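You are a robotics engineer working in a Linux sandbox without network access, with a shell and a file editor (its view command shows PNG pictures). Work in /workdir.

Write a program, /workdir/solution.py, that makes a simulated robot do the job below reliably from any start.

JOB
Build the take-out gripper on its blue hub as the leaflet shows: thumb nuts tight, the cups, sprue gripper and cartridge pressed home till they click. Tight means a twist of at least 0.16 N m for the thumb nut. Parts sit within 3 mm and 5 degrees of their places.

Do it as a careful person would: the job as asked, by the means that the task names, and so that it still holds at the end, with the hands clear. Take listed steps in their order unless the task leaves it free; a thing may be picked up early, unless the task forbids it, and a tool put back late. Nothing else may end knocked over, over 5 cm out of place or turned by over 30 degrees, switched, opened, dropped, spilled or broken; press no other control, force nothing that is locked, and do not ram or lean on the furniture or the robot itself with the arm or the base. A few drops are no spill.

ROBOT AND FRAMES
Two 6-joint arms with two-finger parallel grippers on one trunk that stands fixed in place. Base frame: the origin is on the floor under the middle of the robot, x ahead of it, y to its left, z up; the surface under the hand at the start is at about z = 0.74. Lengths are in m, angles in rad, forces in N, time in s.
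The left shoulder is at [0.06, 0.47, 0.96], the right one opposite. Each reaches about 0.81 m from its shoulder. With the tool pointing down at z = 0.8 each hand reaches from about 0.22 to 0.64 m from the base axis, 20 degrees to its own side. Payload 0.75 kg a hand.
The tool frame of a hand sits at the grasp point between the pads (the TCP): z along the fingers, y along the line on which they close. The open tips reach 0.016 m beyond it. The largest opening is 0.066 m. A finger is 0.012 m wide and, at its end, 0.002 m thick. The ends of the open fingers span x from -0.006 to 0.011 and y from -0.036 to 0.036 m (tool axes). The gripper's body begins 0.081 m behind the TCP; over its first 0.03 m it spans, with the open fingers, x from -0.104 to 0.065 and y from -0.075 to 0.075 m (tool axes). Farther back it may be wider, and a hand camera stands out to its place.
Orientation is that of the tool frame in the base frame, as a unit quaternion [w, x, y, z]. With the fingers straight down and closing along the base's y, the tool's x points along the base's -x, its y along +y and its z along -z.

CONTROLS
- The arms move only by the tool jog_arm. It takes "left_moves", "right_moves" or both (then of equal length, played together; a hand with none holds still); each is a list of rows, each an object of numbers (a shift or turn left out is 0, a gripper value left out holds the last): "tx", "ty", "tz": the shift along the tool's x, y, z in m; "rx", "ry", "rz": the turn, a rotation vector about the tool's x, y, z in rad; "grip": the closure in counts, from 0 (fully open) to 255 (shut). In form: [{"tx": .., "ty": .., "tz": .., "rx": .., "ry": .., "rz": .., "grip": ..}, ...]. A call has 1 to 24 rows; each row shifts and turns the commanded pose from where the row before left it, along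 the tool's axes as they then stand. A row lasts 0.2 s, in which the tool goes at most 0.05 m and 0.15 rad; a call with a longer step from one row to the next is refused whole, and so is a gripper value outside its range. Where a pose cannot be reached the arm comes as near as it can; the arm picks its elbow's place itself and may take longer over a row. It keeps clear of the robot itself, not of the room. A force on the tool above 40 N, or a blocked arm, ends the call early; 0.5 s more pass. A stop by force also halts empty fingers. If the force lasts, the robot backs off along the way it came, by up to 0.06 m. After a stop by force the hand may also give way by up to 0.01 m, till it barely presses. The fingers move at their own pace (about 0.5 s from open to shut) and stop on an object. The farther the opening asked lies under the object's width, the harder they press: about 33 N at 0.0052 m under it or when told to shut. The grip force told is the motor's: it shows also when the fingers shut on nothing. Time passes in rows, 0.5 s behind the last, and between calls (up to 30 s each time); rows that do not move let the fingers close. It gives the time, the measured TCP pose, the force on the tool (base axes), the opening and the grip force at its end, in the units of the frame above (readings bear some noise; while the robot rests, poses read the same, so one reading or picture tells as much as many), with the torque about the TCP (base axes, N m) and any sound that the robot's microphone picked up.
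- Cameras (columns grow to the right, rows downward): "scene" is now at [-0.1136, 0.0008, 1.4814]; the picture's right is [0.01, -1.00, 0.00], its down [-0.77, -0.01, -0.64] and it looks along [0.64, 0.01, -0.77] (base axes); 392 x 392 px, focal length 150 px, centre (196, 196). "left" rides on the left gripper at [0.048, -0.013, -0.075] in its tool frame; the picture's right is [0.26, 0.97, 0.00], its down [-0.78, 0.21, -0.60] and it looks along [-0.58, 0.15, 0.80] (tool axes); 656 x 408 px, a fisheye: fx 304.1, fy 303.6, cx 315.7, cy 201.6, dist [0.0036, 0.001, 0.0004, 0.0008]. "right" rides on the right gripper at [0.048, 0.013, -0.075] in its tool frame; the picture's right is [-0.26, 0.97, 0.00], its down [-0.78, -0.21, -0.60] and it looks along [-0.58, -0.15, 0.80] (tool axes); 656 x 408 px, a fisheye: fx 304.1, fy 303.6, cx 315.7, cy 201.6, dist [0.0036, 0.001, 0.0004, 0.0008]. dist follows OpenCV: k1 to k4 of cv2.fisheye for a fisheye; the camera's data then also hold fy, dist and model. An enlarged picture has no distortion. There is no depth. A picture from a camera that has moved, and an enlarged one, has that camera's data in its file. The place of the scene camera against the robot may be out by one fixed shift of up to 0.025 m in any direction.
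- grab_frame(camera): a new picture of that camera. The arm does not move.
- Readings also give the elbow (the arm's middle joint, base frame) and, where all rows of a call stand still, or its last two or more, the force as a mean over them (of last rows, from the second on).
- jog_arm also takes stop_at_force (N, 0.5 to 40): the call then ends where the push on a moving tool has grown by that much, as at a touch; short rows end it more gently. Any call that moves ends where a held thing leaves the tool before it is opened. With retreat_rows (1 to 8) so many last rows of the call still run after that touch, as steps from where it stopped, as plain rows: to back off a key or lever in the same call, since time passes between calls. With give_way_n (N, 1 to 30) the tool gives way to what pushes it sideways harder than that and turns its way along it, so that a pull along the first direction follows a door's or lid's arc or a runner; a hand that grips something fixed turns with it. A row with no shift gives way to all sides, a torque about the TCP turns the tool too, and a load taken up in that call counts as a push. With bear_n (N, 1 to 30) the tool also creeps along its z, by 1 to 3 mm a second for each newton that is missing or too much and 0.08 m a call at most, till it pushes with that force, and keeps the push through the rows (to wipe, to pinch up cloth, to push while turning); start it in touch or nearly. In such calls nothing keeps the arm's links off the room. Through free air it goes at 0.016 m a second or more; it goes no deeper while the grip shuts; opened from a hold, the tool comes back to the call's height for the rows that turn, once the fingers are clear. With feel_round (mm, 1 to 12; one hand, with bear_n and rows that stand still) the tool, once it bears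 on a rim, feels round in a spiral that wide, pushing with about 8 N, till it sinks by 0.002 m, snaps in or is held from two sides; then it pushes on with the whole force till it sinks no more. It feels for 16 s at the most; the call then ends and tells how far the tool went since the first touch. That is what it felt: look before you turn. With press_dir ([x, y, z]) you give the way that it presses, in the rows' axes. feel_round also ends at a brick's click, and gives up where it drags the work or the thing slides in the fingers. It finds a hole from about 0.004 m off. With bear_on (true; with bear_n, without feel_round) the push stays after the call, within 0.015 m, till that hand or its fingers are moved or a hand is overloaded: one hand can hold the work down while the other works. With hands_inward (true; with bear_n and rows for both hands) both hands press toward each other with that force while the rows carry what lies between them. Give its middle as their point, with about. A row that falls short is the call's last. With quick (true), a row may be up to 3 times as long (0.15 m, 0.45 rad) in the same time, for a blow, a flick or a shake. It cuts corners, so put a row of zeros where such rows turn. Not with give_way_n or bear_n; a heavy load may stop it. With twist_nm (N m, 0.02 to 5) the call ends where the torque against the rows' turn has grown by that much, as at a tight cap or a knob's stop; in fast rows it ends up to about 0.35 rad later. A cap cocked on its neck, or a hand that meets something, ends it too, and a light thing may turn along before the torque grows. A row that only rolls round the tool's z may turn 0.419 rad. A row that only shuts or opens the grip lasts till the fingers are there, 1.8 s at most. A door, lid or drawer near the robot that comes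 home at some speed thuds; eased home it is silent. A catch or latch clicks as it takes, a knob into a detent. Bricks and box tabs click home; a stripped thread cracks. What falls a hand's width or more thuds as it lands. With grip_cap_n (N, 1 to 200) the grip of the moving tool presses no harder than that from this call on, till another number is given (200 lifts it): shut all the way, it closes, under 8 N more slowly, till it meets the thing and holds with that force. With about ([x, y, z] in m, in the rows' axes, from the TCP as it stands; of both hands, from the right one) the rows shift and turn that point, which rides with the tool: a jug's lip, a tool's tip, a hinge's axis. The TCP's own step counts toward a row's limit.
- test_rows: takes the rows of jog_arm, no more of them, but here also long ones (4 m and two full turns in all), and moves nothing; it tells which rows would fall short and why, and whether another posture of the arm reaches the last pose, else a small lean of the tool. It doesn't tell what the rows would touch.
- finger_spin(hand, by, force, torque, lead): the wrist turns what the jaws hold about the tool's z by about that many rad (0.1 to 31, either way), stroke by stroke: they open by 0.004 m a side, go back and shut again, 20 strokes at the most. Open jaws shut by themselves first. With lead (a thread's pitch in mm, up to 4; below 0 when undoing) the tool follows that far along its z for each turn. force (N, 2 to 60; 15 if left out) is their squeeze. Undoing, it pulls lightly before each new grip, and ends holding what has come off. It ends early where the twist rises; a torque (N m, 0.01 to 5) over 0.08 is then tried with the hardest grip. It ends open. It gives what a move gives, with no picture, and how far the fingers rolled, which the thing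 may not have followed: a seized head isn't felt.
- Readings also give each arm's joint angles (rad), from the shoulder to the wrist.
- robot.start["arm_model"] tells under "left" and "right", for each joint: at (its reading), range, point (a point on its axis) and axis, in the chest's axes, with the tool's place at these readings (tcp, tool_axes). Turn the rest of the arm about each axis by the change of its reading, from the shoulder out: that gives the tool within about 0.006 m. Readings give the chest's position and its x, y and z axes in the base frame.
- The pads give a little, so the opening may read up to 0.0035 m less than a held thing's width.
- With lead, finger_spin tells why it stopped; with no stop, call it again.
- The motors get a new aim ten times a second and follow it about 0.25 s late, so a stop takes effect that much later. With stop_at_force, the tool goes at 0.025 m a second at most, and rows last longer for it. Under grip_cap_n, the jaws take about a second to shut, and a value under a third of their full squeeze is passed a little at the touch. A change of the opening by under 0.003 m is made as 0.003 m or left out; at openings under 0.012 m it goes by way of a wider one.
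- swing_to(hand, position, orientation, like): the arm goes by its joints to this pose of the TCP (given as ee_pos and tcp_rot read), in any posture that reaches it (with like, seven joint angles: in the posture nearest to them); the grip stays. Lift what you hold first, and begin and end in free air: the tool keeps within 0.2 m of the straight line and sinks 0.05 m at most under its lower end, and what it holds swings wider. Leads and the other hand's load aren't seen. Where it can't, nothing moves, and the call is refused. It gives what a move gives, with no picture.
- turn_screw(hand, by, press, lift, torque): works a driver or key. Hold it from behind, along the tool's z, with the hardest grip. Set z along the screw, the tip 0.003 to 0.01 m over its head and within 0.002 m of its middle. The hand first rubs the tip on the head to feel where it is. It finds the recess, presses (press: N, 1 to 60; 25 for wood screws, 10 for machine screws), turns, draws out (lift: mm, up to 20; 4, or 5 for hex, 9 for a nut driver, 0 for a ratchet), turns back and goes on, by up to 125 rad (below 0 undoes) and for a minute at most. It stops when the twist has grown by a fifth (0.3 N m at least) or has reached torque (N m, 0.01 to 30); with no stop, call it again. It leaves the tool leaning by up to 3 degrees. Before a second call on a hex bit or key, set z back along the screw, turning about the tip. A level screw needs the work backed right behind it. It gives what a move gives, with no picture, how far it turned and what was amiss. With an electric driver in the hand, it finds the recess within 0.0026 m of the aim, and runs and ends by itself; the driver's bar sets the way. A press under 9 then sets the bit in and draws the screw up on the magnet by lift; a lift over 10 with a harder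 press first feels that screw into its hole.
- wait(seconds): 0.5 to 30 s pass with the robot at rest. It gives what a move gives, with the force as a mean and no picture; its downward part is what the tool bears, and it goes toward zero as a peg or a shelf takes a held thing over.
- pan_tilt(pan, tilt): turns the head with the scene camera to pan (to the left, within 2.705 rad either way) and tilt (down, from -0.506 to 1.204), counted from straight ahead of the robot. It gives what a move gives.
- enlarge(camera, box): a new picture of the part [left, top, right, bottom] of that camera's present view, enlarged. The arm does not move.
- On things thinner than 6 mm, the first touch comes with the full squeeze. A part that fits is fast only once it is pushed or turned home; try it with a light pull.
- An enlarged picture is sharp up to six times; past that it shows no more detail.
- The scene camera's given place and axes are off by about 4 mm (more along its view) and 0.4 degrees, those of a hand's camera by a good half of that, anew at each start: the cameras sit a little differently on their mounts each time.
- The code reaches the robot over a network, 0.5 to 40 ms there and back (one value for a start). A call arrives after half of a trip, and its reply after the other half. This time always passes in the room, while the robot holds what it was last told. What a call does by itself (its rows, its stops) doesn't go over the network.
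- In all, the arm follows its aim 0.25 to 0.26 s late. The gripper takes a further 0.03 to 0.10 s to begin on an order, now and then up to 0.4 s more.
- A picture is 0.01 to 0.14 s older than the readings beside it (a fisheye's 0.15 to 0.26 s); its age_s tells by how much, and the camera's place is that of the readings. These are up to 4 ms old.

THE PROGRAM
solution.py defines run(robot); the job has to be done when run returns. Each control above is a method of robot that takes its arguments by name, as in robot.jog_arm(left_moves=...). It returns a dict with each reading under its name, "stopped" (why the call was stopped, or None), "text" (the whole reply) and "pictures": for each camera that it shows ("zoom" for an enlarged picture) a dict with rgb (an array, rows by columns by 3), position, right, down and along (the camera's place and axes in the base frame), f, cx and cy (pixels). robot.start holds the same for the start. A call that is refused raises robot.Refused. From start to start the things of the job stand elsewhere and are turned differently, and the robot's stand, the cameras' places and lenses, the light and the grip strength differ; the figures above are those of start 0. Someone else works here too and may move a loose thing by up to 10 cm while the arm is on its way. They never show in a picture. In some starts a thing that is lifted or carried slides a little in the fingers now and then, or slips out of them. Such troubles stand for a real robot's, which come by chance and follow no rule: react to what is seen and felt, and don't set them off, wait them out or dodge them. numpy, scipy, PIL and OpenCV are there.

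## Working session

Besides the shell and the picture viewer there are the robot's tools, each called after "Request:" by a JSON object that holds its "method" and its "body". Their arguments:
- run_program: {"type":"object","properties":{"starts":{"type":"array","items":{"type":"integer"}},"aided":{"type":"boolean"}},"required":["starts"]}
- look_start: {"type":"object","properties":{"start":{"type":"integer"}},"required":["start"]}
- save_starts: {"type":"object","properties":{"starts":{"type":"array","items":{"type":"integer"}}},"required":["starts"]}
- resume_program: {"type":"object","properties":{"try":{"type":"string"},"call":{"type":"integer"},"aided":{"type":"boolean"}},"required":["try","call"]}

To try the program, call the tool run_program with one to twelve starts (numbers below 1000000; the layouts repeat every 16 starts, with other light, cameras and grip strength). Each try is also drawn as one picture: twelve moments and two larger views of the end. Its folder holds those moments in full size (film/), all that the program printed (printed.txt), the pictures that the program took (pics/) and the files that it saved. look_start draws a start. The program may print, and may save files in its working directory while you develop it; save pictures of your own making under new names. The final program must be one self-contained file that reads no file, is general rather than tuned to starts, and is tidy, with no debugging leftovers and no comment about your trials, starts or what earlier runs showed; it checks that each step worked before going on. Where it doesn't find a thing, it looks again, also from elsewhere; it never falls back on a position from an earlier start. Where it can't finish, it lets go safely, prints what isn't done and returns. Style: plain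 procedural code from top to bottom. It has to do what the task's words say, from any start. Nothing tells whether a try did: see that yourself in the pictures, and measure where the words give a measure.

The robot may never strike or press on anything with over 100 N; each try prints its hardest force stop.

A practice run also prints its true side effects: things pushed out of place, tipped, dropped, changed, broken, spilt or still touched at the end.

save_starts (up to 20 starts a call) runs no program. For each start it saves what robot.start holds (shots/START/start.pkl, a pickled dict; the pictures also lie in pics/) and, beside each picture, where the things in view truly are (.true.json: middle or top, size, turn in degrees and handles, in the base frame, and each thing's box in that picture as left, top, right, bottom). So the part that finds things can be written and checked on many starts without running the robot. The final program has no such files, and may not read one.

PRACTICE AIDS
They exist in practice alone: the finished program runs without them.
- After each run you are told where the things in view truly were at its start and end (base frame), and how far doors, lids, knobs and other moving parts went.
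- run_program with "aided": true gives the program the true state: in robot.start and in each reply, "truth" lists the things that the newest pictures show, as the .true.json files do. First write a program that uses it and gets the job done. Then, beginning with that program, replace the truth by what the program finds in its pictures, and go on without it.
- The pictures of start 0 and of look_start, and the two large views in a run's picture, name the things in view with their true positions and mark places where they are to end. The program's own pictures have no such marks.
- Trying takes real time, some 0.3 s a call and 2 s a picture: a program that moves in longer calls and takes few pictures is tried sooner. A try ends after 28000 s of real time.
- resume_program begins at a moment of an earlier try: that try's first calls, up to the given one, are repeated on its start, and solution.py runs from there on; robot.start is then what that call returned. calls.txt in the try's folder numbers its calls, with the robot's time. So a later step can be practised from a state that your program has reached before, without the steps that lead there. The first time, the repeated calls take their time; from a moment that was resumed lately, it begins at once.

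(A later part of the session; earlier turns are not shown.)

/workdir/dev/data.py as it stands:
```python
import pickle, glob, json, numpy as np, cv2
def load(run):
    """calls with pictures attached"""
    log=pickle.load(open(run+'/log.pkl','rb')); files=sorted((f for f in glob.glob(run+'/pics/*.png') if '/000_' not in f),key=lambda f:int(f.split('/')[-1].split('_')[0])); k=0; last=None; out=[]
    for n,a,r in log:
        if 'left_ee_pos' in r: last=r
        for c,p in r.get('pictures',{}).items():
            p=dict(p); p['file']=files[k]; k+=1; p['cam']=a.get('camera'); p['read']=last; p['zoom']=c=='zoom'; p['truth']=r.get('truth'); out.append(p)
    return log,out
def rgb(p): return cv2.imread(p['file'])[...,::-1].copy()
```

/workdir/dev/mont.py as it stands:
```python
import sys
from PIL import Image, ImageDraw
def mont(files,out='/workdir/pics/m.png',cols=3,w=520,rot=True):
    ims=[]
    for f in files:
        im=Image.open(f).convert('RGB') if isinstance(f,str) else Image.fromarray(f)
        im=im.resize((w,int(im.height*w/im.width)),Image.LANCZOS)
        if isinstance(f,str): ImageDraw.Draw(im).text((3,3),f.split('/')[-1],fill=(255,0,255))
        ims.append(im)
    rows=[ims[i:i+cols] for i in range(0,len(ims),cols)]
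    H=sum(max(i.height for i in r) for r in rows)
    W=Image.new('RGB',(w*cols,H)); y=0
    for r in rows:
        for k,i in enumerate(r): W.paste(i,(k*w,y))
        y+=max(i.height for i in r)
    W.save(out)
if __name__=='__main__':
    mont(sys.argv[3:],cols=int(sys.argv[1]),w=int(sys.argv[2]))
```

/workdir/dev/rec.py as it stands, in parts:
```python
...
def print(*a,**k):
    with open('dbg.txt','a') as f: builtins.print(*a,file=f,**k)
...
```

```bash
cd /workdir && cat src/50_handling* src/55_plan* src/58_job*
```

```text
# ---------------------------------------------------------------- things, and ways between them

def make_thing(name, T):
    return {"name": name, "shape": SHAPES[name], "pose": T, "fitted": False}


def standing(things, *but):
    return [(thing["shape"], thing["pose"]) for thing in things if not any(thing is other for other in but)]


def moving_points(arm, width=None):
    points = hand_points(arm["width"] if width is None else width)
    held = arm["held"]
    return points if held is None else np.r_[points, apply(held["grip"], POINTS[held["name"]])]


def room(points, T, obstacles, enough=0.02):
    points = apply(T, points)
    return min(points[:, 2].min(), clearance(points, obstacles, enough))


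def within_reach(arm, T):
    """T, leant toward the shoulder about the fingertips as far as it takes to reach it."""
    tips, home = (T @ PINCH)[:3, 3], shoulder(arm)
    axis = np.cross(UP, home - tips)
    lean = pose(tips, spin(axis / norm(axis) * DEG)) @ pose(-tips)
    for _ in range(40):
        if norm(T[:3, 3] - WRIST * T[:3, 2] - home) < REACH:
            break
        T = lean @ T
    return T


def travel(arm, goal, things, margin=12 * MM):
    """Go up, across and down to the goal, no higher than it takes to keep clear of the things."""
    start, end = tool_pose(arm), joints_for(arm, goal)
    if end is None:
        raise Trouble("the %s hand cannot reach where it has to go" % arm["hand"])
    points, obstacles = moving_points(arm), standing(things, arm["held"])
    first, last = (start @ PINCH)[:3, 3], (goal @ PINCH)[:3, 3]
    count = int(max(norm(last - first) / 0.015, np.abs(end - arm["q"]).max() / 0.1)) + 2
    line = [pose(place, tool_pose(arm, q)[:3, :3]) @ inv(PINCH)
            for place, q in zip(np.linspace(first, last, count), np.linspace(arm["q"], end, count))]
    heights = []
    for T in line:
        lift = 0.0
        while lift < 0.25 and room(points, within_reach(arm, shifted(T, UP * lift)), obstacles, margin) < margin:
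            lift += 0.006
        heights.append(T[2, 3] + lift)
    heights = np.array([max(heights[max(k - 1, 0):k + 2]) for k in range(count)])
    heights = np.minimum(np.maximum.accumulate(heights), np.maximum.accumulate(heights[::-1])[::-1])
    up = [shifted(start, UP * lift) for lift in np.arange(0.015, heights[0] - start[2, 3], 0.015)]
    down = [shifted(goal, UP * lift) for lift in np.arange(0.015, heights[-1] - goal[2, 3], 0.015)][::-1]
    across = [shifted(T, UP * (height - T[2, 3])) for T, height in zip(line, heights)]
    stopped = move(arm, *[within_reach(arm, T) for T in up + across + down], goal, speed=0.15, rests=2)
    if stopped:
        raise Trouble("the %s hand was stopped on its way: %s" % (arm["hand"], stopped))


def in_sight(arm, things, *but):
    """What may hide something from the hand's camera."""
    tool, held = tool_pose(arm), arm["held"]
    if held is not None:
        held["pose"] = tool @ held["grip"]
    return standing(things, *but) + fingers(arm, tool)


def locate(arm, thing, things, reach=8 * MM):
    """Correct a standing thing's pose from a picture of the hand's camera. Returns the share of its edges found."""
    view = look(arm, corners(standing([thing])))
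    others = in_sight(arm, things, thing)
    spread = [4 * MM, 4 * MM, 1 * MM, 0.5 * DEG, 0.5 * DEG, 3 * DEG]
    T, share, _ = fit(view, [(thing["shape"], np.eye(4))], thing["pose"], spread, others, reach)
    T, share, _ = fit(view, [(thing["shape"], np.eye(4))], T, spread, others)
    debug(view, [(thing["shape"], T)], others, "locate %s %.2f %s" % (thing["name"], share, mmdeg(inv(thing["pose"]) @ T)))
    if share > 0.5:
        thing["pose"] = upright(T[:3, 3], yaw_of(T))
    return share


def measure_grip(arm, things):
    """Correct the held thing's pose in the hand. Returns the share of its edges found."""
    held, pinch = arm["held"], tool_pose(arm) @ PINCH
    others = in_sight(arm, things, held)
    view = look(arm, corners(standing([held])), 15)
    pieces = [(held["shape"], inv(PINCH) @ held["grip"])]
    spread = [2 * MM, 0.7 * MM, 2 * MM, 1.5 * DEG, 4 * DEG, 1.5 * DEG]
    T, share, _ = fit(view, pieces, pinch, spread, others, 4 * MM)
    T, share, cov = fit(view, pieces, T, spread, others)
    debug(view, [(held["shape"], T @ pieces[0][1])], others, "grip %s %.2f %s sd %s" % (held["name"], share, mmdeg(inv(pinch) @ T), np.sqrt(np.diag(cov)) * [1000, 1000, 1000, 57, 57, 57]))
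    if share > 0.5:
        held["grip"] = PINCH @ inv(pinch) @ T @ pieces[0][1]
    return share


def sight_hub(arm, things):
    """Learn from a look at the hub where the hand truly is."""
    arm["trim"] = np.eye(4)
    fixed = [thing for thing in things if thing["fitted"]]
    view = look(arm, corners(standing(fixed)), 10)
    others = in_sight(arm, things, *fixed)
    seen, share, covariance = hub_sighting(arm, view, standing(fixed), others, [2 * MM] * 3 + [0.5 * DEG] * 3, 3 * MM)
    debug(view, [(s, tool_pose(arm) @ inv(seen) @ T) for s, T in standing(fixed)], others, "hub %.2f %s" % (share, mmdeg(inv(tool_pose(arm)) @ seen)))
    if share > 0.6:
        learn(arm, seen, covariance)
    return share


# ---------------------------------------------------------------- choosing how to hold a part

ANY = np.arange(-180, 180, 10) * DEG
HALF = np.array([0, np.pi])
# A hold: the part's point that comes between the fingertips, its width there, and the hand's possible headings to it.
HOLDS = {"cup rail": [((0, 0, 0.0125), 0.020, HALF + np.pi / 2)],
         "thumb nut": [((0, 0, 0.0095), 0.0236, ANY)],
         "suction cup": [((0, 0, 0.017), 0.030, ANY)],
         "sprue gripper": [((0, 0, 0.046), 0.020, HALF)],
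         "vacuum cartridge": [((0, 0, 0.032), 0.016, ANY)]}
STEM_HOLDS = [((0, side * STEM, 0.050), 0.015, ANY) for side in (-1, 1)]
TILTS = np.arange(0, 56, 3) * DEG
TAKE_GAP = 0.012
LEAVE_GAP = 0.006
HOVER = 0.025
ROOMY = 8 * MM


def merit(arm, T, width, obstacles, rise):
    """How good a pose is to work in: its clearance, less something for a twisted wrist. -1 if it is out of reach."""
    to_wrist = T[:3, 3] + UP * rise - WRIST * T[:3, 2] - shoulder(arm)
    aside = abs(wrap(heading_of(T) - np.arctan2(to_wrist[1], to_wrist[0])))
    q = joints_for(arm, T) if norm(to_wrist) < REACH and aside < 95 * DEG else None
    if q is None or q[4] < 0.4:
        return -1.0
    points = apply(T, hand_points(width))
    clear = min(points[:, 2].min() + 4 * MM, clearance(points, obstacles, ROOMY))
    return clear - (abs(q[3]) + 0.5 * aside + 10 * max(0, 0.6 - q[4])) * MM


def plan_carry(arm, thing, starts, goals, holds, things, rise):
    """The best way to take the thing at one of the starts and to have it at one of the goals, or rise above it."""
    obstacles, known, best = standing(things, thing), {}, {"merit": -1.0, "clear": -1.0}
    ways = [(point, width, heading) for point, width, headings in holds for heading in headings]

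    def best_of(poses, way, tilt, gap, rise):
        point, width, heading = way
        rated = []
        for T in poses:
            place, bearing = apply(T, point), round(wrap(yaw_of(T) + heading + 1e-6), 4)
            key = (*np.round(place, 4), bearing, tilt, gap)
            if key not in known:
                known[key] = merit(arm, hand_pose(place, bearing, tilt), width + gap, obstacles, rise)
            rated.append(known[key])
        return max(rated), poses[int(np.argmax(rated))]

    for tilt in TILTS:
        for way in ways if ROOMY - 4 * MM * tilt > best["merit"] else []:
            leaving, goal = best_of(goals, way, tilt, LEAVE_GAP, rise)
            if leaving > -1 and 0.7 * leaving + 0.3 * ROOMY - 4 * MM * tilt > best["merit"]:
                taking, start = best_of(starts, way, tilt, TAKE_GAP, HOVER)
                value = 0.7 * min(taking, leaving) + 0.3 * max(taking, leaving) - 4 * MM * tilt
                if taking > -1 and value > best["merit"]:
                    best = {"merit": value, "clear": min(taking, leaving), "thing": thing, "start": start,
                            "goal": goal, "point": way[0], "width": way[1], "heading": way[2], "tilt": tilt}
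    return best


def plan_strokes(arm, place, width, obstacles):
    """The tilt and the two headings between which the hand can turn a nut at that place the farthest."""
    best, headings = (-1.0, 0.0, 0.0, 0.0), np.arange(-50, 136, 5) * DEG
    for tilt in np.arange(0, 31, 1.5) * DEG:
        merits = np.array([merit(arm, hand_pose(place, heading, tilt), width, obstacles, 0) for heading in headings])
        for first in range(len(headings)):
            for last in range(first + 3, min(first + 19, len(headings))):
                value = (last - first) * 0.25 * MM + min(merits[first:last + 1].min(), 3 * MM) * 1.5 - 4 * MM * tilt
                best = max(best, (value, tilt, headings[last], headings[first]))
    return best[1:]


def turned(name, T):
    """The poses that are as good as T for a part of that name."""
    return [T @ upright((0, 0, 0), turn) for turn in (ANY if HOLDS[name][0][2] is ANY else HALF)]


def free_spots(arms, thing, things):
    """Poses on the bare table that both hands can reach."""
    middle = (shoulder(arms["left"]) + shoulder(arms["right"])) / 2 * [1, 1, 0]
    yaws = [0] if HOLDS[thing["name"]][0][2] is ANY else np.arange(-20, 41, 10) * DEG
    spots = [upright(middle + [x, y, 0], yaw) for x in (0.24, 0.27, 0.30) for y in (-0.05, -0.02, 0.01) for yaw in yaws]
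    return [T for T in spots if clearance(apply(T, POINTS[thing["name"]]), standing(things, thing), 0.02) >= 0.02]


# ---------------------------------------------------------------- taking, putting down, pressing

CAPTURE = 1.0 * MM


def holding_pose(plan, T):
    return hand_pose(apply(T, plan["point"]), yaw_of(T) + plan["heading"], plan["tilt"])


def held_pose(arm):
    return tool_pose(arm) @ arm["held"]["grip"]


def take(arm, plan, things):
    thing = plan["thing"]
    set_jaws(arm, plan["width"] + TAKE_GAP)
    travel(arm, shifted(holding_pose(plan, thing["pose"]), UP * HOVER), things)
    locate(arm, thing, things)
    T = holding_pose(plan, thing["pose"])
    move(arm, shifted(T, UP * 0.015), T, speed=0.05)
    settle(arm, T, 1.0 * MM)
    set_jaws(arm, 0)
    print("closed", arm["width"], arm["squeeze"], (tool_pose(arm) - T)[:3, 3] * 1000, arm["force"])
    thing["grip"] = inv(tool_pose(arm)) @ thing["pose"]
    thing["grip"][1, 3] -= apply(thing["grip"], plan["point"])[1]
    arm["held"] = thing
    move(arm, within_reach(arm, shifted(tool_pose(arm), UP * 0.02)), speed=0.04, free=False)
    print("lifted", arm["width"], arm["force"])
    measure_grip(arm, things)


def let_go(arm, width):
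    thing = arm["held"]
    T = held_pose(arm)
    set_jaws(arm, width + LEAVE_GAP)
    thing["pose"], arm["held"] = upright(T[:3, 3], yaw_of(T)), None
    move(arm, within_reach(arm, shifted(tool_pose(arm), UP * HOVER)), speed=0.06)


def put_down(arm, plan, things):
    thing, goal = plan["thing"], plan["goal"]
    T = goal @ inv(thing["grip"])
    travel(arm, shifted(T, UP * 0.015), things)
    move(arm, shifted(T, UP * -0.003), speed=0.03, free=False)
    print("down", mmdeg(inv(goal) @ held_pose(arm)), arm["force"])
    let_go(arm, plan["width"])
    thing["pose"][2, 3] = goal[2, 3]


def lean_on(arm, T, force):
    q = joints_for(arm, T, arm["q"])
    return send(arm, [q - lag(arm, q, arm["way"], -UP * force)], rests=2)


def height_over(arm, goal):
    return held_pose(arm)[2, 3] - goal[2, 3]


def enter(arm, goal, entry):
    """Lower the held part till it has entered its seat, whose mouth lies entry above the goal.

    Where the part lands on the rim, the mouth is less likely to be; each try goes to the likeliest spot left."""
    grip = arm["held"]["grip"]
    spots = np.array([(x, y, 0) for x in np.arange(-16, 17) for y in np.arange(-16, 17)]) * 0.25 * MM
    catches = np.exp(-(np.linalg.norm(spots[:, None] - spots, axis=2) / CAPTURE) ** 4)
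    odds = 1 / (1 + np.sum(spots ** 2, 1) / MM ** 2) ** 2
    aside = np.cross(UP, goal[:3, 3] - shoulder(arm))
    aside *= 3 * MM / norm(aside)
    trim = np.zeros(3)
    for _ in range(30):
        spot = spots[np.argmax(catches @ odds)]
        mouth = shifted(goal, spot + trim + UP * entry) @ inv(grip)
        inside = shifted(mouth, UP * -0.002)
        move(arm, shifted(mouth, UP * 0.009 + aside), shifted(mouth, UP * 0.005), inside, speed=0.012, free=False, push=2)
        landed = (held_pose(arm)[:3, 3] - goal[:3, 3]) * [1, 1, 0]
        print("  tried", spot * 1000, "landed", landed * 1000, "%.1f" % (height_over(arm, goal) * 1000), arm["force"])
        for force in (5, 8):
            if height_over(arm, goal) > entry - 3 * MM:
                lean_on(arm, inside, force)
                print("     pushed", mmdeg(inv(goal) @ held_pose(arm)), arm["force"])
        if height_over(arm, goal) < entry - 3 * MM:
            return
        trim -= 0.4 * (landed - spot)
        odds *= 1 - 0.7 * np.exp(-(np.linalg.norm(spots - landed, axis=1) / CAPTURE) ** 4)
    raise Trouble("the %s would not enter its seat" % arm["held"]["name"])


def press(arm, home):
    """Push straight down, harder and harder, till there is a click; home is the tool's pose with the part seated."""
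    for force in range(8, 61, 4):
        if "snap" in arm["heard"] or arm["force"][2] > 33 or tool_pose(arm)[2, 3] < home[2, 3] - 5 * MM:
            break
        stopped = lean_on(arm, home, force)
        print("     press", force, (tool_pose(arm) - home)[:3, 3] * 1000, arm["force"], arm["width"])
        if stopped:
            break
    move(arm, tool_pose(arm), free=False)
    return "snap" in arm["heard"]


def arc(arm, centre, first, last, tilt, rise=0.0, pace=7 * DEG, **options):
    """Turn the hand about the upright line through centre, rising by so much half way."""
    shares = np.linspace(0, 1, int(abs(last - first) / pace) + 2)[1:]
    stops = [hand_pose(centre + UP * rise * np.sin(np.pi * s), first + s * (last - first), tilt) for s in shares]
    return move(arm, *stops, speed=0.1, **options)
```

```bash
cd /workdir && cat dev/mk.sh dev/rec.py dev/setup.py dev/e13.py
```

```text
#!/bin/bash
cd /workdir; cat $(ls src/[1-5]*.py) dev/rec.py dev/setup.py $1 > solution.py; cat >> solution.py <<'EOT'

def run(robot):
    try: main(Rec(robot))
    finally: dump()
EOT
python3 -c "import solution"

import pickle
np.set_printoptions(precision=2,suppress=True,linewidth=170)
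LOG=[]; NOTES=[]
class Rec:
    def __init__(s,robot): s._r=robot; s.start=robot.start; s.Refused=robot.Refused; s.truth=robot.start.get('truth')
    def __getattr__(s,n):
        def f(**k):
            r=getattr(s._r,n)(**k)
            if r.get('truth'): s.truth=r['truth']
            LOG.append((n,k,{a:(b if a!='pictures' else {c:{x:y for x,y in p.items() if x!='rgb'} for c,p in b.items()}) for a,b in r.items()}))
            if r['stopped']: print('   [%d] %s stopped: %s'%(len(LOG),n,r['stopped']))
            if r.get('heard'): print('   [%d] heard %s'%(len(LOG),r['heard']))
            return r
        return f
_look=look
def look(arm,*a,**k):
    v=_look(arm,*a,**k); LOG[-1][2]['pictures']['zoom'].update(T=v['T'],mount=arm['mount'].copy(),width=arm['width'],call=len(LOG),held=arm['held'] and arm['held']['pose'].copy()); v['call']=len(LOG); return v
def dump(): pickle.dump(LOG,open('log.pkl','wb'))
def mmdeg(T): return np.round(pose_step(T)*[1000,1000,1000,57.3,57.3,57.3],2)
def debug(view,things,others,text):
    print('  [%d] %s'%(view.get('call',0),text))
    im=(255*(view['rgb']/255)**0.7).astype(np.uint8)
    e=visible_edges(view,list(things),list(others),4)
    if len(e['pixels']):
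        o,c=find_edges(view,e,3)
        for p,a,b in zip(e['pixels'],o,c):
            cv2.circle(im,tuple(int(v) for v in np.round(p*8)),8,(0,255,0) if abs(a)<1.5 and b>0.15 else (255,0,255),-1,cv2.LINE_AA,3)
    cv2.putText(im,'%d '%view.get('call',0)+text[:32],(4,22),0,0.8,(255,255,0),2)
    cv2.imwrite('d%04d_%d.jpg'%(view.get('call',0),len(NOTES)),im[...,::-1]); NOTES.append(text)
import builtins
say=builtins.print
def print(*a,**k):
    with open('dbg.txt','a') as f: builtins.print(*a,file=f,**k)
import base64,zlib
def checkpoint(name,A,things):
    st=({h:{k:v for k,v in a.items() if k not in('robot',)} for h,a in A.items()},things)
    pickle.dump(st,open('ck_%s.pkl'%name,'wb')); print('CHECKPOINT',name,len(LOG),LOG[-1][2].get('clock')); dump()
def restore(robot,path):
    A,things=pickle.load(open(path,'rb'))
    for h,a in A.items(): a['robot']=robot
    return A,things
def setup(robot,hands=('left','right')):
    A={h:make_arm(robot,h) for h in('left','right')}
    for h,a in A.items():
        a['base']=inv(upright([0.513,-0.063,0.74])); s=1 if h=='left' else -1
        a['home']=hand_pose([-0.25,0.063+s*0.33,0.26],0,0)
        swing(a,joints_for(a,a['home'],a['q']))
        print(h,'mount ok',calibrate_camera(a),a['mount'][:3,3]*1000)
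    for h in hands:
        a=A[h]; s=1 if h=='left' else -1
        for place,head,tilt in (([(-0.07,0.08,0.15),-45,10],[(-0.14,0.04,0.15),-25,25],[(0.0,0.10,0.16),-85,35],[(-0.14,0.10,0.13),-35,30]) if s>0 else ([(-0.05,-0.05,0.16),45,10],[(-0.12,-0.01,0.14),0,10],[(-0.042,0,0.13),90,5],[(0.042,0,0.13),90,30],[(0.042,0,0.125),40,24],[(0.06,0.03,0.135),30,35],[(0.0,0,0.13),0,20],[(-0.04,-0.04,0.14),45,5])):
            move(a,hand_pose(place,head*DEG,tilt*DEG),speed=0.2,rests=3)
            v=look(a,corners([(HUB,np.eye(4))]))
            seen,q,C=hub_sighting(a,v,[(HUB,np.eye(4))],[],[0.01]*3+[0.04]*3,0.03 if len(a['sightings'])<2 else 0.008)
            e=mmdeg(inv(tool_pose(a))@seen)
            if q>0.6: learn(a,seen,C)
            print(h,'%.2f'%q,e,mmdeg(inv(tool_pose(a))@seen))
        print(a['map']*1000)
        move(a,shifted(tool_pose(a),[-0.03,0,0.04]),a['home'],speed=0.2)
    return A
def truth_of(robot,name):
    return [(np.array(t['centre'])-[0.513,-0.063,0.74],t['yaw']*DEG,t) for t in robot.start['truth'] if t['name']==name]
BASEZ={'cup rail':(0,90),'thumb nut':(0,0),'suction cup':(0.010,0),'sprue gripper':(0.018,90),'vacuum cartridge':(0.018,0),'peg board':(0,0),'parts block':(0,90)}
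def true_things(robot):
    things=[make_thing('hub',np.eye(4))]; things[0]['fitted']=True
    things.append(make_thing('leaflet',upright([0.135,0.10,0])))
    for t in robot.start['truth']:
        if t['name'] in BASEZ:
            z,dy=BASEZ[t['name']]; things.append(make_thing(t['name'],upright([t['centre'][0]-0.515,t['centre'][1]+0.065,z],(t['yaw']+dy)*DEG)))
    return things
def named(things,n): return [t for t in things if t['name']==n]
def tips(a): return (tool_pose(a)@PINCH)[:3,3]
def heldpos(a): return (tool_pose(a)@a['held']['grip'])
def pick0(a,th,things,point,heading,tilt,width,gap=0.016,lift=0.025):
    set_jaws(a,width+gap)
    T=hand_pose(apply(th['pose'],point),heading,tilt); travel(a,shifted(T,UP*0.03),things)
    locate(a,th,things)
    T=hand_pose(apply(th['pose'],point),heading,tilt); move(a,shifted(T,UP*0.012),T,speed=0.05); print('settled',settle(a,T,0.8*MM)*1000)
    set_jaws(a,0); print('closed',a['width'],a['squeeze'],(tool_pose(a)-T)[:3,3]*1000,a['force'])
    th['grip']=inv(tool_pose(a))@th['pose']; th['grip'][1,3]-=apply(th['grip'],point)[1]; a['held']=th
    print('lift',move(a,shifted(tool_pose(a),UP*lift),speed=0.04),a['width'],a['force'])
    measure_grip(a,things)
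def push0(a,F,T=None):
    q=a['q'] if T is None else joints_for(a,T,a['q'])
    st=send(a,[q-lag(a,q,a['way'],[0,0,-F])],rests=2); r=LOG[-1][2]
    print('F',F,'at',(heldpos(a)[:3,3] if a['held'] else tips(a))*1000,r.get(a['hand']+'_mean force'),a['width'],st,[l for l in r['text'].splitlines() if not l.startswith(('left','right','chest','head','clock'))])

def sh(p): return 'none' if p['merit']<-0.5 else 'm%.1f c%.1f y%.0f t%.0f h%.0f>%.0f start %s goal %s'%(p['merit']*1000,p['clear']*1000,p['point'][1]*1000,p['tilt']/DEG,wrap(p['heading']+yaw_of(p['start']))/DEG,wrap(p['heading']+yaw_of(p['goal']))/DEG,p['start'][:2,3],p['goal'][:3,3])
def stageplan(A,name,seat,things,rise):
    loose=[t for t in named(things,name) if not t['fitted']]; out=[]
    for t in loose:
        r=plan_carry(A['right'],t,free_spots(A,t,things),turned(name,seat),HOLDS[name],things,rise)
        l=plan_carry(A['left'],t,[t['pose']],turned(name,r['start']),HOLDS[name]+(STEM_HOLDS if name=='cup rail' else []),things,HOVER)
        out.append((l,r))
    return max(out,key=lambda p:p[0]['merit']+p[1]['merit'])
def stage(A,name,seat,things,rise):
    l=A['left']; p,r=stageplan(A,name,seat,things,rise)
    print('stage',name,sh(p),'|',sh(r)); take(l,p,things); put_down(l,p,things); travel(l,l['home'],things); th=p['thing']
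    p=plan_carry(A['right'],th,[th['pose']],turned(name,seat),HOLDS[name],things,rise); print('fit',sh(p)); return p
def do_rails(A,things):
    a=A['right']
    for x in (0.042,-0.042):
        p=stage(A,'cup rail',pose([x,0,0.066]),things,0.04); th=p['thing']
        take(a,p,things); over(a,p,things,0.0317); enter(a,p['goal'],0.0317)
        for up in (0.008,-0.003):
            move(a,shifted(p['goal']@inv(th['grip']),UP*up),speed=0.02,free=False); print(up,mmdeg(inv(p['goal'])@held_pose(a)),a['force'])
        let_go(a,p['width']); th['fitted']=True; th['pose']=p['goal'].copy()
        travel(a,a['home'],things)

def over(a,p,things,entry):
    travel(a,shifted(p['goal']@inv(p['thing']['grip']),UP*(entry+0.010)),things); measure_grip(a,things)
def j6(a):
    qa=inverse(a,a['aim'],a['q'])[0]; return (a['q']-qa)*1000
def extra(r): return [l for l in r['text'].splitlines() if not l.startswith(('left','right','chest','head','clock'))]
def do_nuts(A,things):
    a=A['right']
    for x in (0.042,-0.042):
        seat=pose([x,0,0.086]); c=np.array([x,0,0.086+0.0115])
        p=stage(A,'thumb nut',seat,things,0.02); th=p['thing']
        take(a,p,things); over(a,p,things,0.0117); enter(a,p['goal'],0.0117)
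        set_jaws(a,0.0236+0.006); a['held']=None
        tilt,h0,h1=plan_strokes(a,c,0.0236,standing(things,th)); print('strokes',tilt/DEG,h0/DEG,h1/DEG)
        move(a,hand_pose(c,h0,tilt)); tight=0
        for k in range(int(9*360*DEG/(h0-h1))):
            if k%6==0 or tight:
                th['pose']=pose([x,0,0.089]); v=look(a,corners(standing([th])))
                T,s,_=fit(v,[(NUT,np.eye(4))],th['pose'],[1*MM,1*MM,3*MM,.01,.01,.01],in_sight(a,things,th),3*MM); debug(v,[(NUT,T)],in_sight(a,things,th),'nut %.2f %s'%(s,T[:3,3]*1000))
            set_jaws(a,0); n=len(LOG)
            st=arc(a,c-UP*0.001,h0,h1,tilt,pace=(3 if tight else 7)*DEG,free=False,rests=0,twist_nm=0.2+0.05*tight); r=LOG[n][2]
            print(k,'tips',tips(a)*1000,'h %.1f'%(heading_of(tool_pose(a))/DEG),'F',r['right_force'],'Tz',r['right_ft_torque'][2],a['torque'][2],a['width'],a['squeeze'])
            set_jaws(a,0.0236+0.006)
            if st: tight+=1
            if tight>=3: break
            arc(a,c,heading_of(tool_pose(a)),h0,tilt,0.007 if tilt>0.1 else 0)
        th['pose']=seat; th['fitted']=True
        travel(a,a['home'],things)
    checkpoint('nuts',A,things)
def push_fit(A,things,name,seat,entry):
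    a=A['right']
    p=max((plan_carry(a,t,[t['pose']],turned(name,seat),HOLDS[name],things,entry+0.01) for t in named(things,name) if not t['fitted']),key=lambda p:p['merit']); th=p['thing']
    print('fit',name,sh(p)); take(a,p,things); over(a,p,things,entry); a['heard']=''; enter(a,p['goal'],entry)
    ok=press(a,p['goal']@inv(th['grip'])); print('PRESSED',ok,mmdeg(inv(p['goal'])@held_pose(a))); measure_grip(a,things); print('   now',mmdeg(inv(p['goal'])@held_pose(a)))
    let_go(a,p['width']); th['pose']=p['goal'].copy(); locate(a,th,things); th['pose']=p['goal'].copy(); th['fitted']=True
def main(robot):
    A=setup(robot); things=true_things(robot); checkpoint('setup',A,things)
    do_rails(A,things); checkpoint('rails',A,things)
    do_nuts(A,things)
    for x,y in ((1,1),(1,-1),(-1,1),(-1,-1)): push_fit(A,things,'suction cup',pose([x*0.042,y*STEM,0.1225]),0.0068)
    checkpoint('cups',A,things)
    push_fit(A,things,'sprue gripper',pose([0,0,0.066]),0.012)
    push_fit(A,things,'vacuum cartridge',pose([0.0909,0,0.066]),0.012)
    travel(A['right'],A['right']['home'],things)
```

View /workdir/start0/pics/000_scene.png

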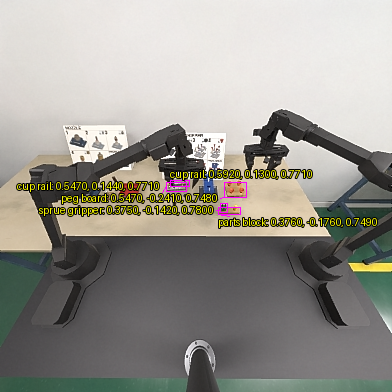

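```bash
cd /workdir && ls runs shots/0 shots/0/pics runs/005_start0/pics && cat shots/0/pics/000_scene.true.json | python3 -c "
import json,sys
for t in json.load(sys.stdin): print(t)" ; cat shots/0/pics/000_scene.json; cat dev/env.py dev/off.py dev/t7.py dev/last.sh
```

```text
runs:
002_start1
003_start0
004_start0
005_start0
005_start1
005_start2
005_start3
006_start0
007_start0
008_start0
009_start0
010_start0
011_start0
012_start0
013_start0
014_start0
015_start0
016_start0
017_start0
018_start0
019_start0
019_start1
019_start2
019_start3
020_start0
021_start0
022_start0
022_start1

runs/005_start0/pics:
000_left.json
000_left.png
000_right.json
000_right.png
000_scene.json
000_scene.png
004_zoom.json
004_zoom.png
005_zoom.json
005_zoom.png
006_zoom.json
006_zoom.png
010_zoom.json
010_zoom.png
013_zoom.json
013_zoom.png
017_zoom.json
017_zoom.png
020_zoom.json
020_zoom.png
024_zoom.json
024_zoom.png
027_zoom.json
027_zoom.png
031_zoom.json
031_zoom.png
034_zoom.json
034_zoom.png
038_zoom.json
038_zoom.png
041_zoom.json
041_zoom.png
045_zoom.json
045_zoom.png
048_zoom.json
048_zoom.png
052_zoom.json
052_zoom.png
055_zoom.json
055_zoom.png
059_zoom.json
059_zoom.png
063_zoom.json
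063_zoom.png
066_zoom.json
066_zoom.png
070_zoom.json
070_zoom.png
074_zoom.json
074_zoom.png
077_zoom.json
077_zoom.png
081_zoom.json
081_zoom.png
084_zoom.json
084_zoom.png
088_zoom.json
088_zoom.png
092_zoom.json
092_zoom.png
095_zoom.json
095_zoom.png
099_zoom.json
099_zoom.png
104_zoom.json
104_zoom.png
107_zoom.json
107_zoom.png
111_zoom.json
111_zoom.png
114_zoom.json
114_zoom.png
118_zoom.json
118_zoom.png
121_zoom.json
121_zoom.png
125_zoom.json
125_zoom.png
128_zoom.json
128_zoom.png
132_zoom.json
132_zoom.png
135_zoom.json
135_zoom.png
139_zoom.json
139_zoom.png
142_zoom.json
142_zoom.png
146_zoom.json
146_zoom.png
149_zoom.json
149_zoom.png
152_zoom.json
152_zoom.png
156_zoom.json
156_zoom.png
159_zoom.json
159_zoom.png
162_zoom.json
162_zoom.png

shots/0:
pics
start.pkl

shots/0/pics:
000_left.json
000_left.png
000_left.true.json
000_right.json
000_right.png
000_right.true.json
000_scene.json
000_scene.png
000_scene.true.json
time_s
things
{"position": [-0.1136, 0.0008, 1.4814], "right": [0.0089, -1.0, 0.0], "down": [-0.7703, -0.0069, -0.6376], "along": [0.6376, 0.0057, -0.7704], "f": 149.9, "cx": 196.0, "cy": 196.0, "age_s": 0.029}import sys,glob,time,pickle,json; sys.path.insert(0,'/workdir/dev')
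for f in ('10_geometry','20_shapes','30_vision'): exec(open(f'/workdir/src/{f}.py').read())
exec(open('/workdir/dev/models.py').read())
from data import load, rgb
from mont import mont
np.set_printoptions(precision=3,suppress=True,linewidth=170)
def q2R(q): return Rotation.from_quat([q[1],q[2],q[3],q[0]]).as_matrix()
def camT(p):
    return pose(p['position'],Rotation.from_matrix(np.array([p['right'],p['down'],p['along']]).T).as_matrix())
def mk(p,T=None): return make_view(dict(p,rgb=rgb(p)),camT(p) if T is None else T)
def mount(h):
    s=1 if h=='right' else -1
    return pose([0.0477,s*0.0125,-0.0753],Rotation.from_matrix(np.array([[-s*0.2567,0.9665,0],[-0.7753,-s*0.2057,-0.5972],[-0.5771,-s*0.1535,0.8021]]).T).as_matrix())
def draw(view,things,others=(),s=1,txt=''):
    im=(255*(view['rgb']/255)**0.7).astype(np.uint8); im=cv2.resize(im,None,fx=s,fy=s,interpolation=cv2.INTER_CUBIC)
    e=visible_edges(view,list(things),list(others),4)
    if len(e['pixels']):
        o,c=find_edges(view,e,3)
        for p,a,b in zip(e['pixels'],o,c):
            cv2.circle(im,tuple(int(v) for v in np.round(((p+.5)*s-.5)*8)),8,(0,255,0) if abs(a)<1.2 and b>0.15 else (255,0,255),-1,cv2.LINE_AA,3)
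    cv2.putText(im,txt,(4,18),0,0.6,(255,255,0),2)
    return im
from scipy.spatial import cKDTree
def shape_ba(items,maker,g,free,iters=4,win=(6,4,3,3,2,2,2,2),gsig=2.0):
    """items: dict(view,T,spread,others,guess,group); maker(g,item)->pieces"""
    g=dict(g)
    for it in range(iters):
        n=len(free); H=np.eye(n)/gsig**2; b=np.zeros(n); rs=[]; cache={}
        def pieces(gg,item,key):
            k=(key,item.get('kind'))
            if k not in cache: cache[k]=maker(gg,item)
            return cache[k]
        groups={}
        for item in items:
            v=item['view']; T=item['T']; pc=pieces(g,item,None); eye=v['T'][:3,3]; gap=4
            e=visible_edges(v,[(s,T@P) for s,P in pc],item.get('others',[]),gap)
            if len(e['pixels'])<12: continue
            o,c=find_edges(v,e,win[it]); J=edge_jacobian(v,e,T); G=np.zeros((len(o),n))
            for k,name in enumerate(free):
                g2=dict(g); g2[name]+=0.003; pts=[]
                for s,P in pieces(g2,item,name):
                    le=apply(inv(T@P),eye); pts.append(apply(T@P,outline(s,le,gap*norm(le)/v['f'])[0]))
                pts=np.concatenate(pts); d,i=cKDTree(pts).query(e['points']); ok=d<0.02*MM
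                G[:,k]=ok*np.sum((project(v,pts[i])-e['pixels'])*e['normals'],1)/0.003
            w=np.clip(3*c-0.3,0,1)/(1+(o/max(win[it]/2,1))**2)**2; rs.append(np.abs(o[c>0.15]))
            groups.setdefault(item.get('group',id(item)),[]).append((item,J,G,o,w))
        back=[]
        for grp in groups.values():
            item=grp[0][0]; pr=np.diag(1/np.asarray(item['spread'])**2)*item.get('pw',10); J,G,o,w=(np.concatenate([x[k] for x in grp]) for k in(1,2,3,4))
            A=J.T@(w[:,None]*J)+pr; B=J.T@(w[:,None]*G); a=J.T@(w*o)-pr@pose_step(inv(item['guess'])@item['T'])
            H+=G.T@(w[:,None]*G)-B.T@np.linalg.solve(A,B); b+=G.T@(w*o)-B.T@np.linalg.solve(A,a); back.append((grp,A,B,a))
        d=np.linalg.solve(H,b)*1.3
        for grp,A,B,a in back:
            st=step_pose(np.linalg.solve(A,a-B@d))
            for x in grp: x[0]['T']=x[0]['T']@st
        for k,name in enumerate(free): g[name]+=d[k]
        print(it,'med %.3f'%np.median(np.concatenate(rs)),{k:round(float(g[k]),2) for k in free},flush=True)
    return g
import sys,glob,pickle,time; sys.path.insert(0,'/workdir/dev')
for f in sorted(glob.glob('/workdir/src/[1-5]*.py')): exec(compile(open(f).read(),f,'exec'))
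np.set_printoptions(precision=2,suppress=True,linewidth=170)
class R0:
    def __init__(s,n=0): s.start=pickle.load(open(f'/workdir/shots/{n}/start.pkl','rb'))
def arms(n=0):
    r=R0(n); A={h:make_arm(r,h) for h in('left','right')}
    for a in A.values(): a['base']=inv(upright([0.513,-0.063,0.74]))
    return A
def reach(a,T): return norm(T[:3,3]-WRIST*T[:3,2]-shoulder(a))
exec(open('/workdir/dev/off.py').read()); exec(open('/workdir/dev/setup.py').read())
import json
def tt(n):
    r=R0(n); r.start['truth']=json.load(open(f'/workdir/shots/{n}/pics/000_scene.true.json'))['things']; return true_things(r)
if __name__=='__main__':
  for n in range(16):
    A=arms(n); things=tt(n); t0=time.time(); print(n)
    for name,z,rise in (('cup rail',0.066,0.04),('thumb nut',0.086,0.02)):
      for x in (0.042,-0.042):
        l,r=stageplan(A,name,pose([x,0,z]),things,rise); print('  ',name,sh(l),'|',sh(r)); l['thing']['pose']=pose([x,0,z]); l['thing']['fitted']=True
    print(time.time()-t0)
#!/bin/bash
ls -d /workdir/runs/* | sort -V | tail -1
```

```bash
cd /workdir && python3 -c "
import json
for n in (0,1,5):
  d=json.load(open('shots/%d/pics/000_scene.true.json'%n))
  for t in d['things']: print(n,t)
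" | cut -c1-260; for i in 4 5 6; do cat runs/005_start0/pics/00${i}_zoom.json; echo; done; head -8 runs/005_start0/calls.txt | cut -c1-300; python3 dev/mont.py 3 520 runs/005_start0/pics/00[456]_zoom.png runs/005_start1/pics/00[456]_zoom.png
```

```text
0 {'name': 'cup rail', 'centre': [0.547, 0.144, 0.771], 'size': [0.13, 0.02, 0.063], 'yaw': -85.0, 'tilt': 0, 'foot_top_z': [0.74, 0.803], 'box': [166, 182, 186, 191]}
0 {'name': 'cup rail', 'centre': [0.592, 0.13, 0.771], 'size': [0.13, 0.02, 0.063], 'yaw': -87.0, 'tilt': 0, 'foot_top_z': [0.74, 0.803], 'box': [170, 180, 189, 186]}
0 {'name': 'thumb nut', 'centre': [0.424, 0.143, 0.747], 'size': [0.024, 0.024, 0.015], 'yaw': -73.0, 'tilt': 0, 'foot_top_z': [0.74, 0.755]}
0 {'name': 'suction cup', 'centre': [0.513, -0.211, 0.763], 'size': [0.03, 0.03, 0.027], 'yaw': -86.0, 'tilt': 0, 'foot_top_z': [0.75, 0.777]}
0 {'name': 'suction cup', 'centre': [0.518, -0.275, 0.763], 'size': [0.03, 0.03, 0.027], 'yaw': -86.0, 'tilt': 0, 'foot_top_z': [0.75, 0.777]}
0 {'name': 'thumb nut', 'centre': [0.487, 0.082, 0.747], 'size': [0.024, 0.024, 0.015], 'yaw': -64.0, 'tilt': 0, 'foot_top_z': [0.74, 0.755]}
0 {'name': 'suction cup', 'centre': [0.577, -0.207, 0.763], 'size': [0.03, 0.03, 0.027], 'yaw': -86.0, 'tilt': 0, 'foot_top_z': [0.75, 0.777]}
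0 {'name': 'suction cup', 'centre': [0.581, -0.271, 0.763], 'size': [0.03, 0.03, 0.027], 'yaw': -86.0, 'tilt': 0, 'foot_top_z': [0.75, 0.777]}
0 {'name': 'sprue gripper', 'centre': [0.375, -0.142, 0.78], 'size': [0.032, 0.02, 0.068], 'yaw': -89.0, 'tilt': 0, 'foot_top_z': [0.746, 0.814], 'box': [220, 203, 227, 212]}
0 {'name': 'vacuum cartridge', 'centre': [0.376, -0.21, 0.771], 'size': [0.018, 0.018, 0.05], 'yaw': -89.0, 'tilt': 0, 'foot_top_z': [0.746, 0.796]}
0 {'name': 'parts block', 'centre': [0.376, -0.176, 0.749], 'size': [0.12, 0.04, 0.018], 'yaw': -89.0, 'tilt': 0, 'foot_top_z': [0.74, 0.758], 'box': [218, 207, 240, 214]}
0 {'name': 'peg board', 'centre': [0.547, -0.241, 0.748], 'size': [0.12, 0.12, 0.016], 'yaw': -86.0, 'tilt': 0, 'foot_top_z': [0.74, 0.756], 'box': [224, 182, 246, 197]}
1 {'name': 'cup rail', 'centre': [0.408, 0.115, 0.771], 'size': [0.13, 0.02, 0.063], 'yaw': -93.0, 'tilt': 0, 'foot_top_z': [0.74, 0.803], 'box': [150, 219, 173, 229]}
1 {'name': 'cup rail', 'centre': [0.574, 0.17, 0.771], 'size': [0.13, 0.02, 0.063], 'yaw': -60.0, 'tilt': 0, 'foot_top_z': [0.74, 0.803], 'box': [145, 196, 164, 212]}
1 {'name': 'thumb nut', 'centre': [0.459, 0.183, 0.747], 'size': [0.024, 0.024, 0.015], 'yaw': -91.0, 'tilt': 0, 'foot_top_z': [0.74, 0.755]}
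1 {'name': 'suction cup', 'centre': [0.498, -0.185, 0.763], 'size': [0.03, 0.03, 0.027], 'yaw': -86.0, 'tilt': 0, 'foot_top_z': [0.75, 0.777]}
1 {'name': 'suction cup', 'centre': [0.503, -0.249, 0.763], 'size': [0.03, 0.03, 0.027], 'yaw': -86.0, 'tilt': 0, 'foot_top_z': [0.75, 0.777]}
1 {'name': 'thumb nut', 'centre': [0.486, 0.082, 0.747], 'size': [0.024, 0.024, 0.015], 'yaw': -71.0, 'tilt': 0, 'foot_top_z': [0.74, 0.755]}
1 {'name': 'suction cup', 'centre': [0.562, -0.18, 0.763], 'size': [0.03, 0.03, 0.027], 'yaw': -86.0, 'tilt': 0, 'foot_top_z': [0.75, 0.777]}
1 {'name': 'suction cup', 'centre': [0.567, -0.244, 0.763], 'size': [0.03, 0.03, 0.027], 'yaw': -86.0, 'tilt': 0, 'foot_top_z': [0.75, 0.777]}
1 {'name': 'sprue gripper', 'centre': [0.345, -0.186, 0.78], 'size': [0.032, 0.02, 0.068], 'yaw': -72.0, 'tilt': 0, 'foot_top_z': [0.746, 0.814], 'box': [212, 223, 219, 231]}
1 {'name': 'vacuum cartridge', 'centre': [0.365, -0.251, 0.771], 'size': [0.018, 0.018, 0.05], 'yaw': -72.0, 'tilt': 0, 'foot_top_z': [0.746, 0.796]}
1 {'name': 'parts block', 'centre': [0.355, -0.219, 0.749], 'size': [0.12, 0.04, 0.018], 'yaw': -72.0, 'tilt': 0, 'foot_top_z': [0.74, 0.758], 'box': [209, 222, 231, 235]}
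1 {'name': 'peg board', 'centre': [0.532, -0.215, 0.748], 'size': [0.12, 0.12, 0.016], 'yaw': -86.0, 'tilt': 0, 'foot_top_z': [0.74, 0.756], 'box': [202, 198, 225, 214]}
5 {'name': 'cup rail', 'centre': [0.522, 0.172, 0.771], 'size': [0.13, 0.02, 0.063], 'yaw': -102.0, 'tilt': 0, 'foot_top_z': [0.74, 0.803], 'box': [120, 200, 146, 210]}
5 {'name': 'cup rail', 'centre': [0.612, 0.065, 0.771], 'size': [0.13, 0.02, 0.063], 'yaw': -78.0, 'tilt': 0, 'foot_top_z': [0.74, 0.803], 'box': [141, 187, 165, 198]}
5 {'name': 'thumb nut', 'centre': [0.374, 0.056, 0.747], 'size': [0.024, 0.024, 0.015], 'yaw': -102.0, 'tilt': 0, 'foot_top_z': [0.74, 0.755]}
5 {'name': 'suction cup', 'centre': [0.51, -0.218, 0.763], 'size': [0.03, 0.03, 0.027], 'yaw': -113.0, 'tilt': 0, 'foot_top_z': [0.75, 0.777]}
5 {'name': 'suction cup', 'centre': [0.485, -0.277, 0.763], 'size': [0.03, 0.03, 0.027], 'yaw': -113.0, 'tilt': 0, 'foot_top_z': [0.75, 0.777]}
5 {'name': 'thumb nut', 'centre': [0.476, 0.037, 0.747], 'size': [0.024, 0.024, 0.015], 'yaw': -105.0, 'tilt': 0, 'foot_top_z': [0.74, 0.755]}
5 {'name': 'suction cup', 'centre': [0.569, -0.243, 0.763], 'size': [0.03, 0.03, 0.027], 'yaw': -113.0, 'tilt': 0, 'foot_top_z': [0.75, 0.777]}
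5 {'name': 'suction cup', 'centre': [0.544, -0.302, 0.763], 'size': [0.03, 0.03, 0.027], 'yaw': -113.0, 'tilt': 0, 'foot_top_z': [0.75, 0.777]}
5 {'name': 'sprue gripper', 'centre': [0.344, -0.224, 0.78], 'size': [0.032, 0.02, 0.068], 'yaw': -72.0, 'tilt': 0, 'foot_top_z': [0.746, 0.814], 'box': [213, 215, 221, 225]}
5 {'name': 'vacuum cartridge', 'centre': [0.365, -0.288, 0.771], 'size': [0.018, 0.018, 0.05], 'yaw': -72.0, 'tilt': 0, 'foot_top_z': [0.746, 0.796]}
5 {'name': 'parts block', 'centre': [0.355, -0.256, 0.749], 'size': [0.12, 0.04, 0.018], 'yaw': -72.0, 'tilt': 0, 'foot_top_z': [0.74, 0.758], 'box': [210, 214, 235, 230]}
5 {'name': 'peg board', 'centre': [0.527, -0.26, 0.748], 'size': [0.12, 0.12, 0.016], 'yaw': -113.0, 'tilt': 0, 'foot_top_z': [0.74, 0.756], 'box': [201, 186, 226, 206]}
{"position": [-0.1115, 0.0001, 1.4842], "right": [0.0011, -1.0, 0.0], "down": [-0.7511, -0.0008, -0.6602], "along": [0.6602, 0.0007, -0.7511], "f": 451.9, "cx": 180.9, "cy": 180.9, "age_s": 0.03}
{"position": [-0.1115, 0.0001, 1.4842], "right": [0.0011, -1.0, 0.0], "down": [-0.7511, -0.0008, -0.6602], "along": [0.6602, 0.0007, -0.7511], "f": 903.9, "cx": 126.6, "cy": 187.0, "age_s": 0.027}
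{"position": [-0.1115, 0.0001, 1.4842], "right": [0.0011, -1.0, 0.0], "down": [-0.7511, -0.0008, -0.6602], "along": [0.6602, 0.0007, -0.7511], "f": 903.9, "cx": 307.6, "cy": 187.0, "age_s": 0.047}
1 1.9 s swing_to
2 3.4 s swing_to
3 4.4 s pan_tilt
4 4.5 s enlarge
5 4.5 s enlarge
6 4.5 s enlarge
7 6.6 s swing_to
8 8.1 s wait
```

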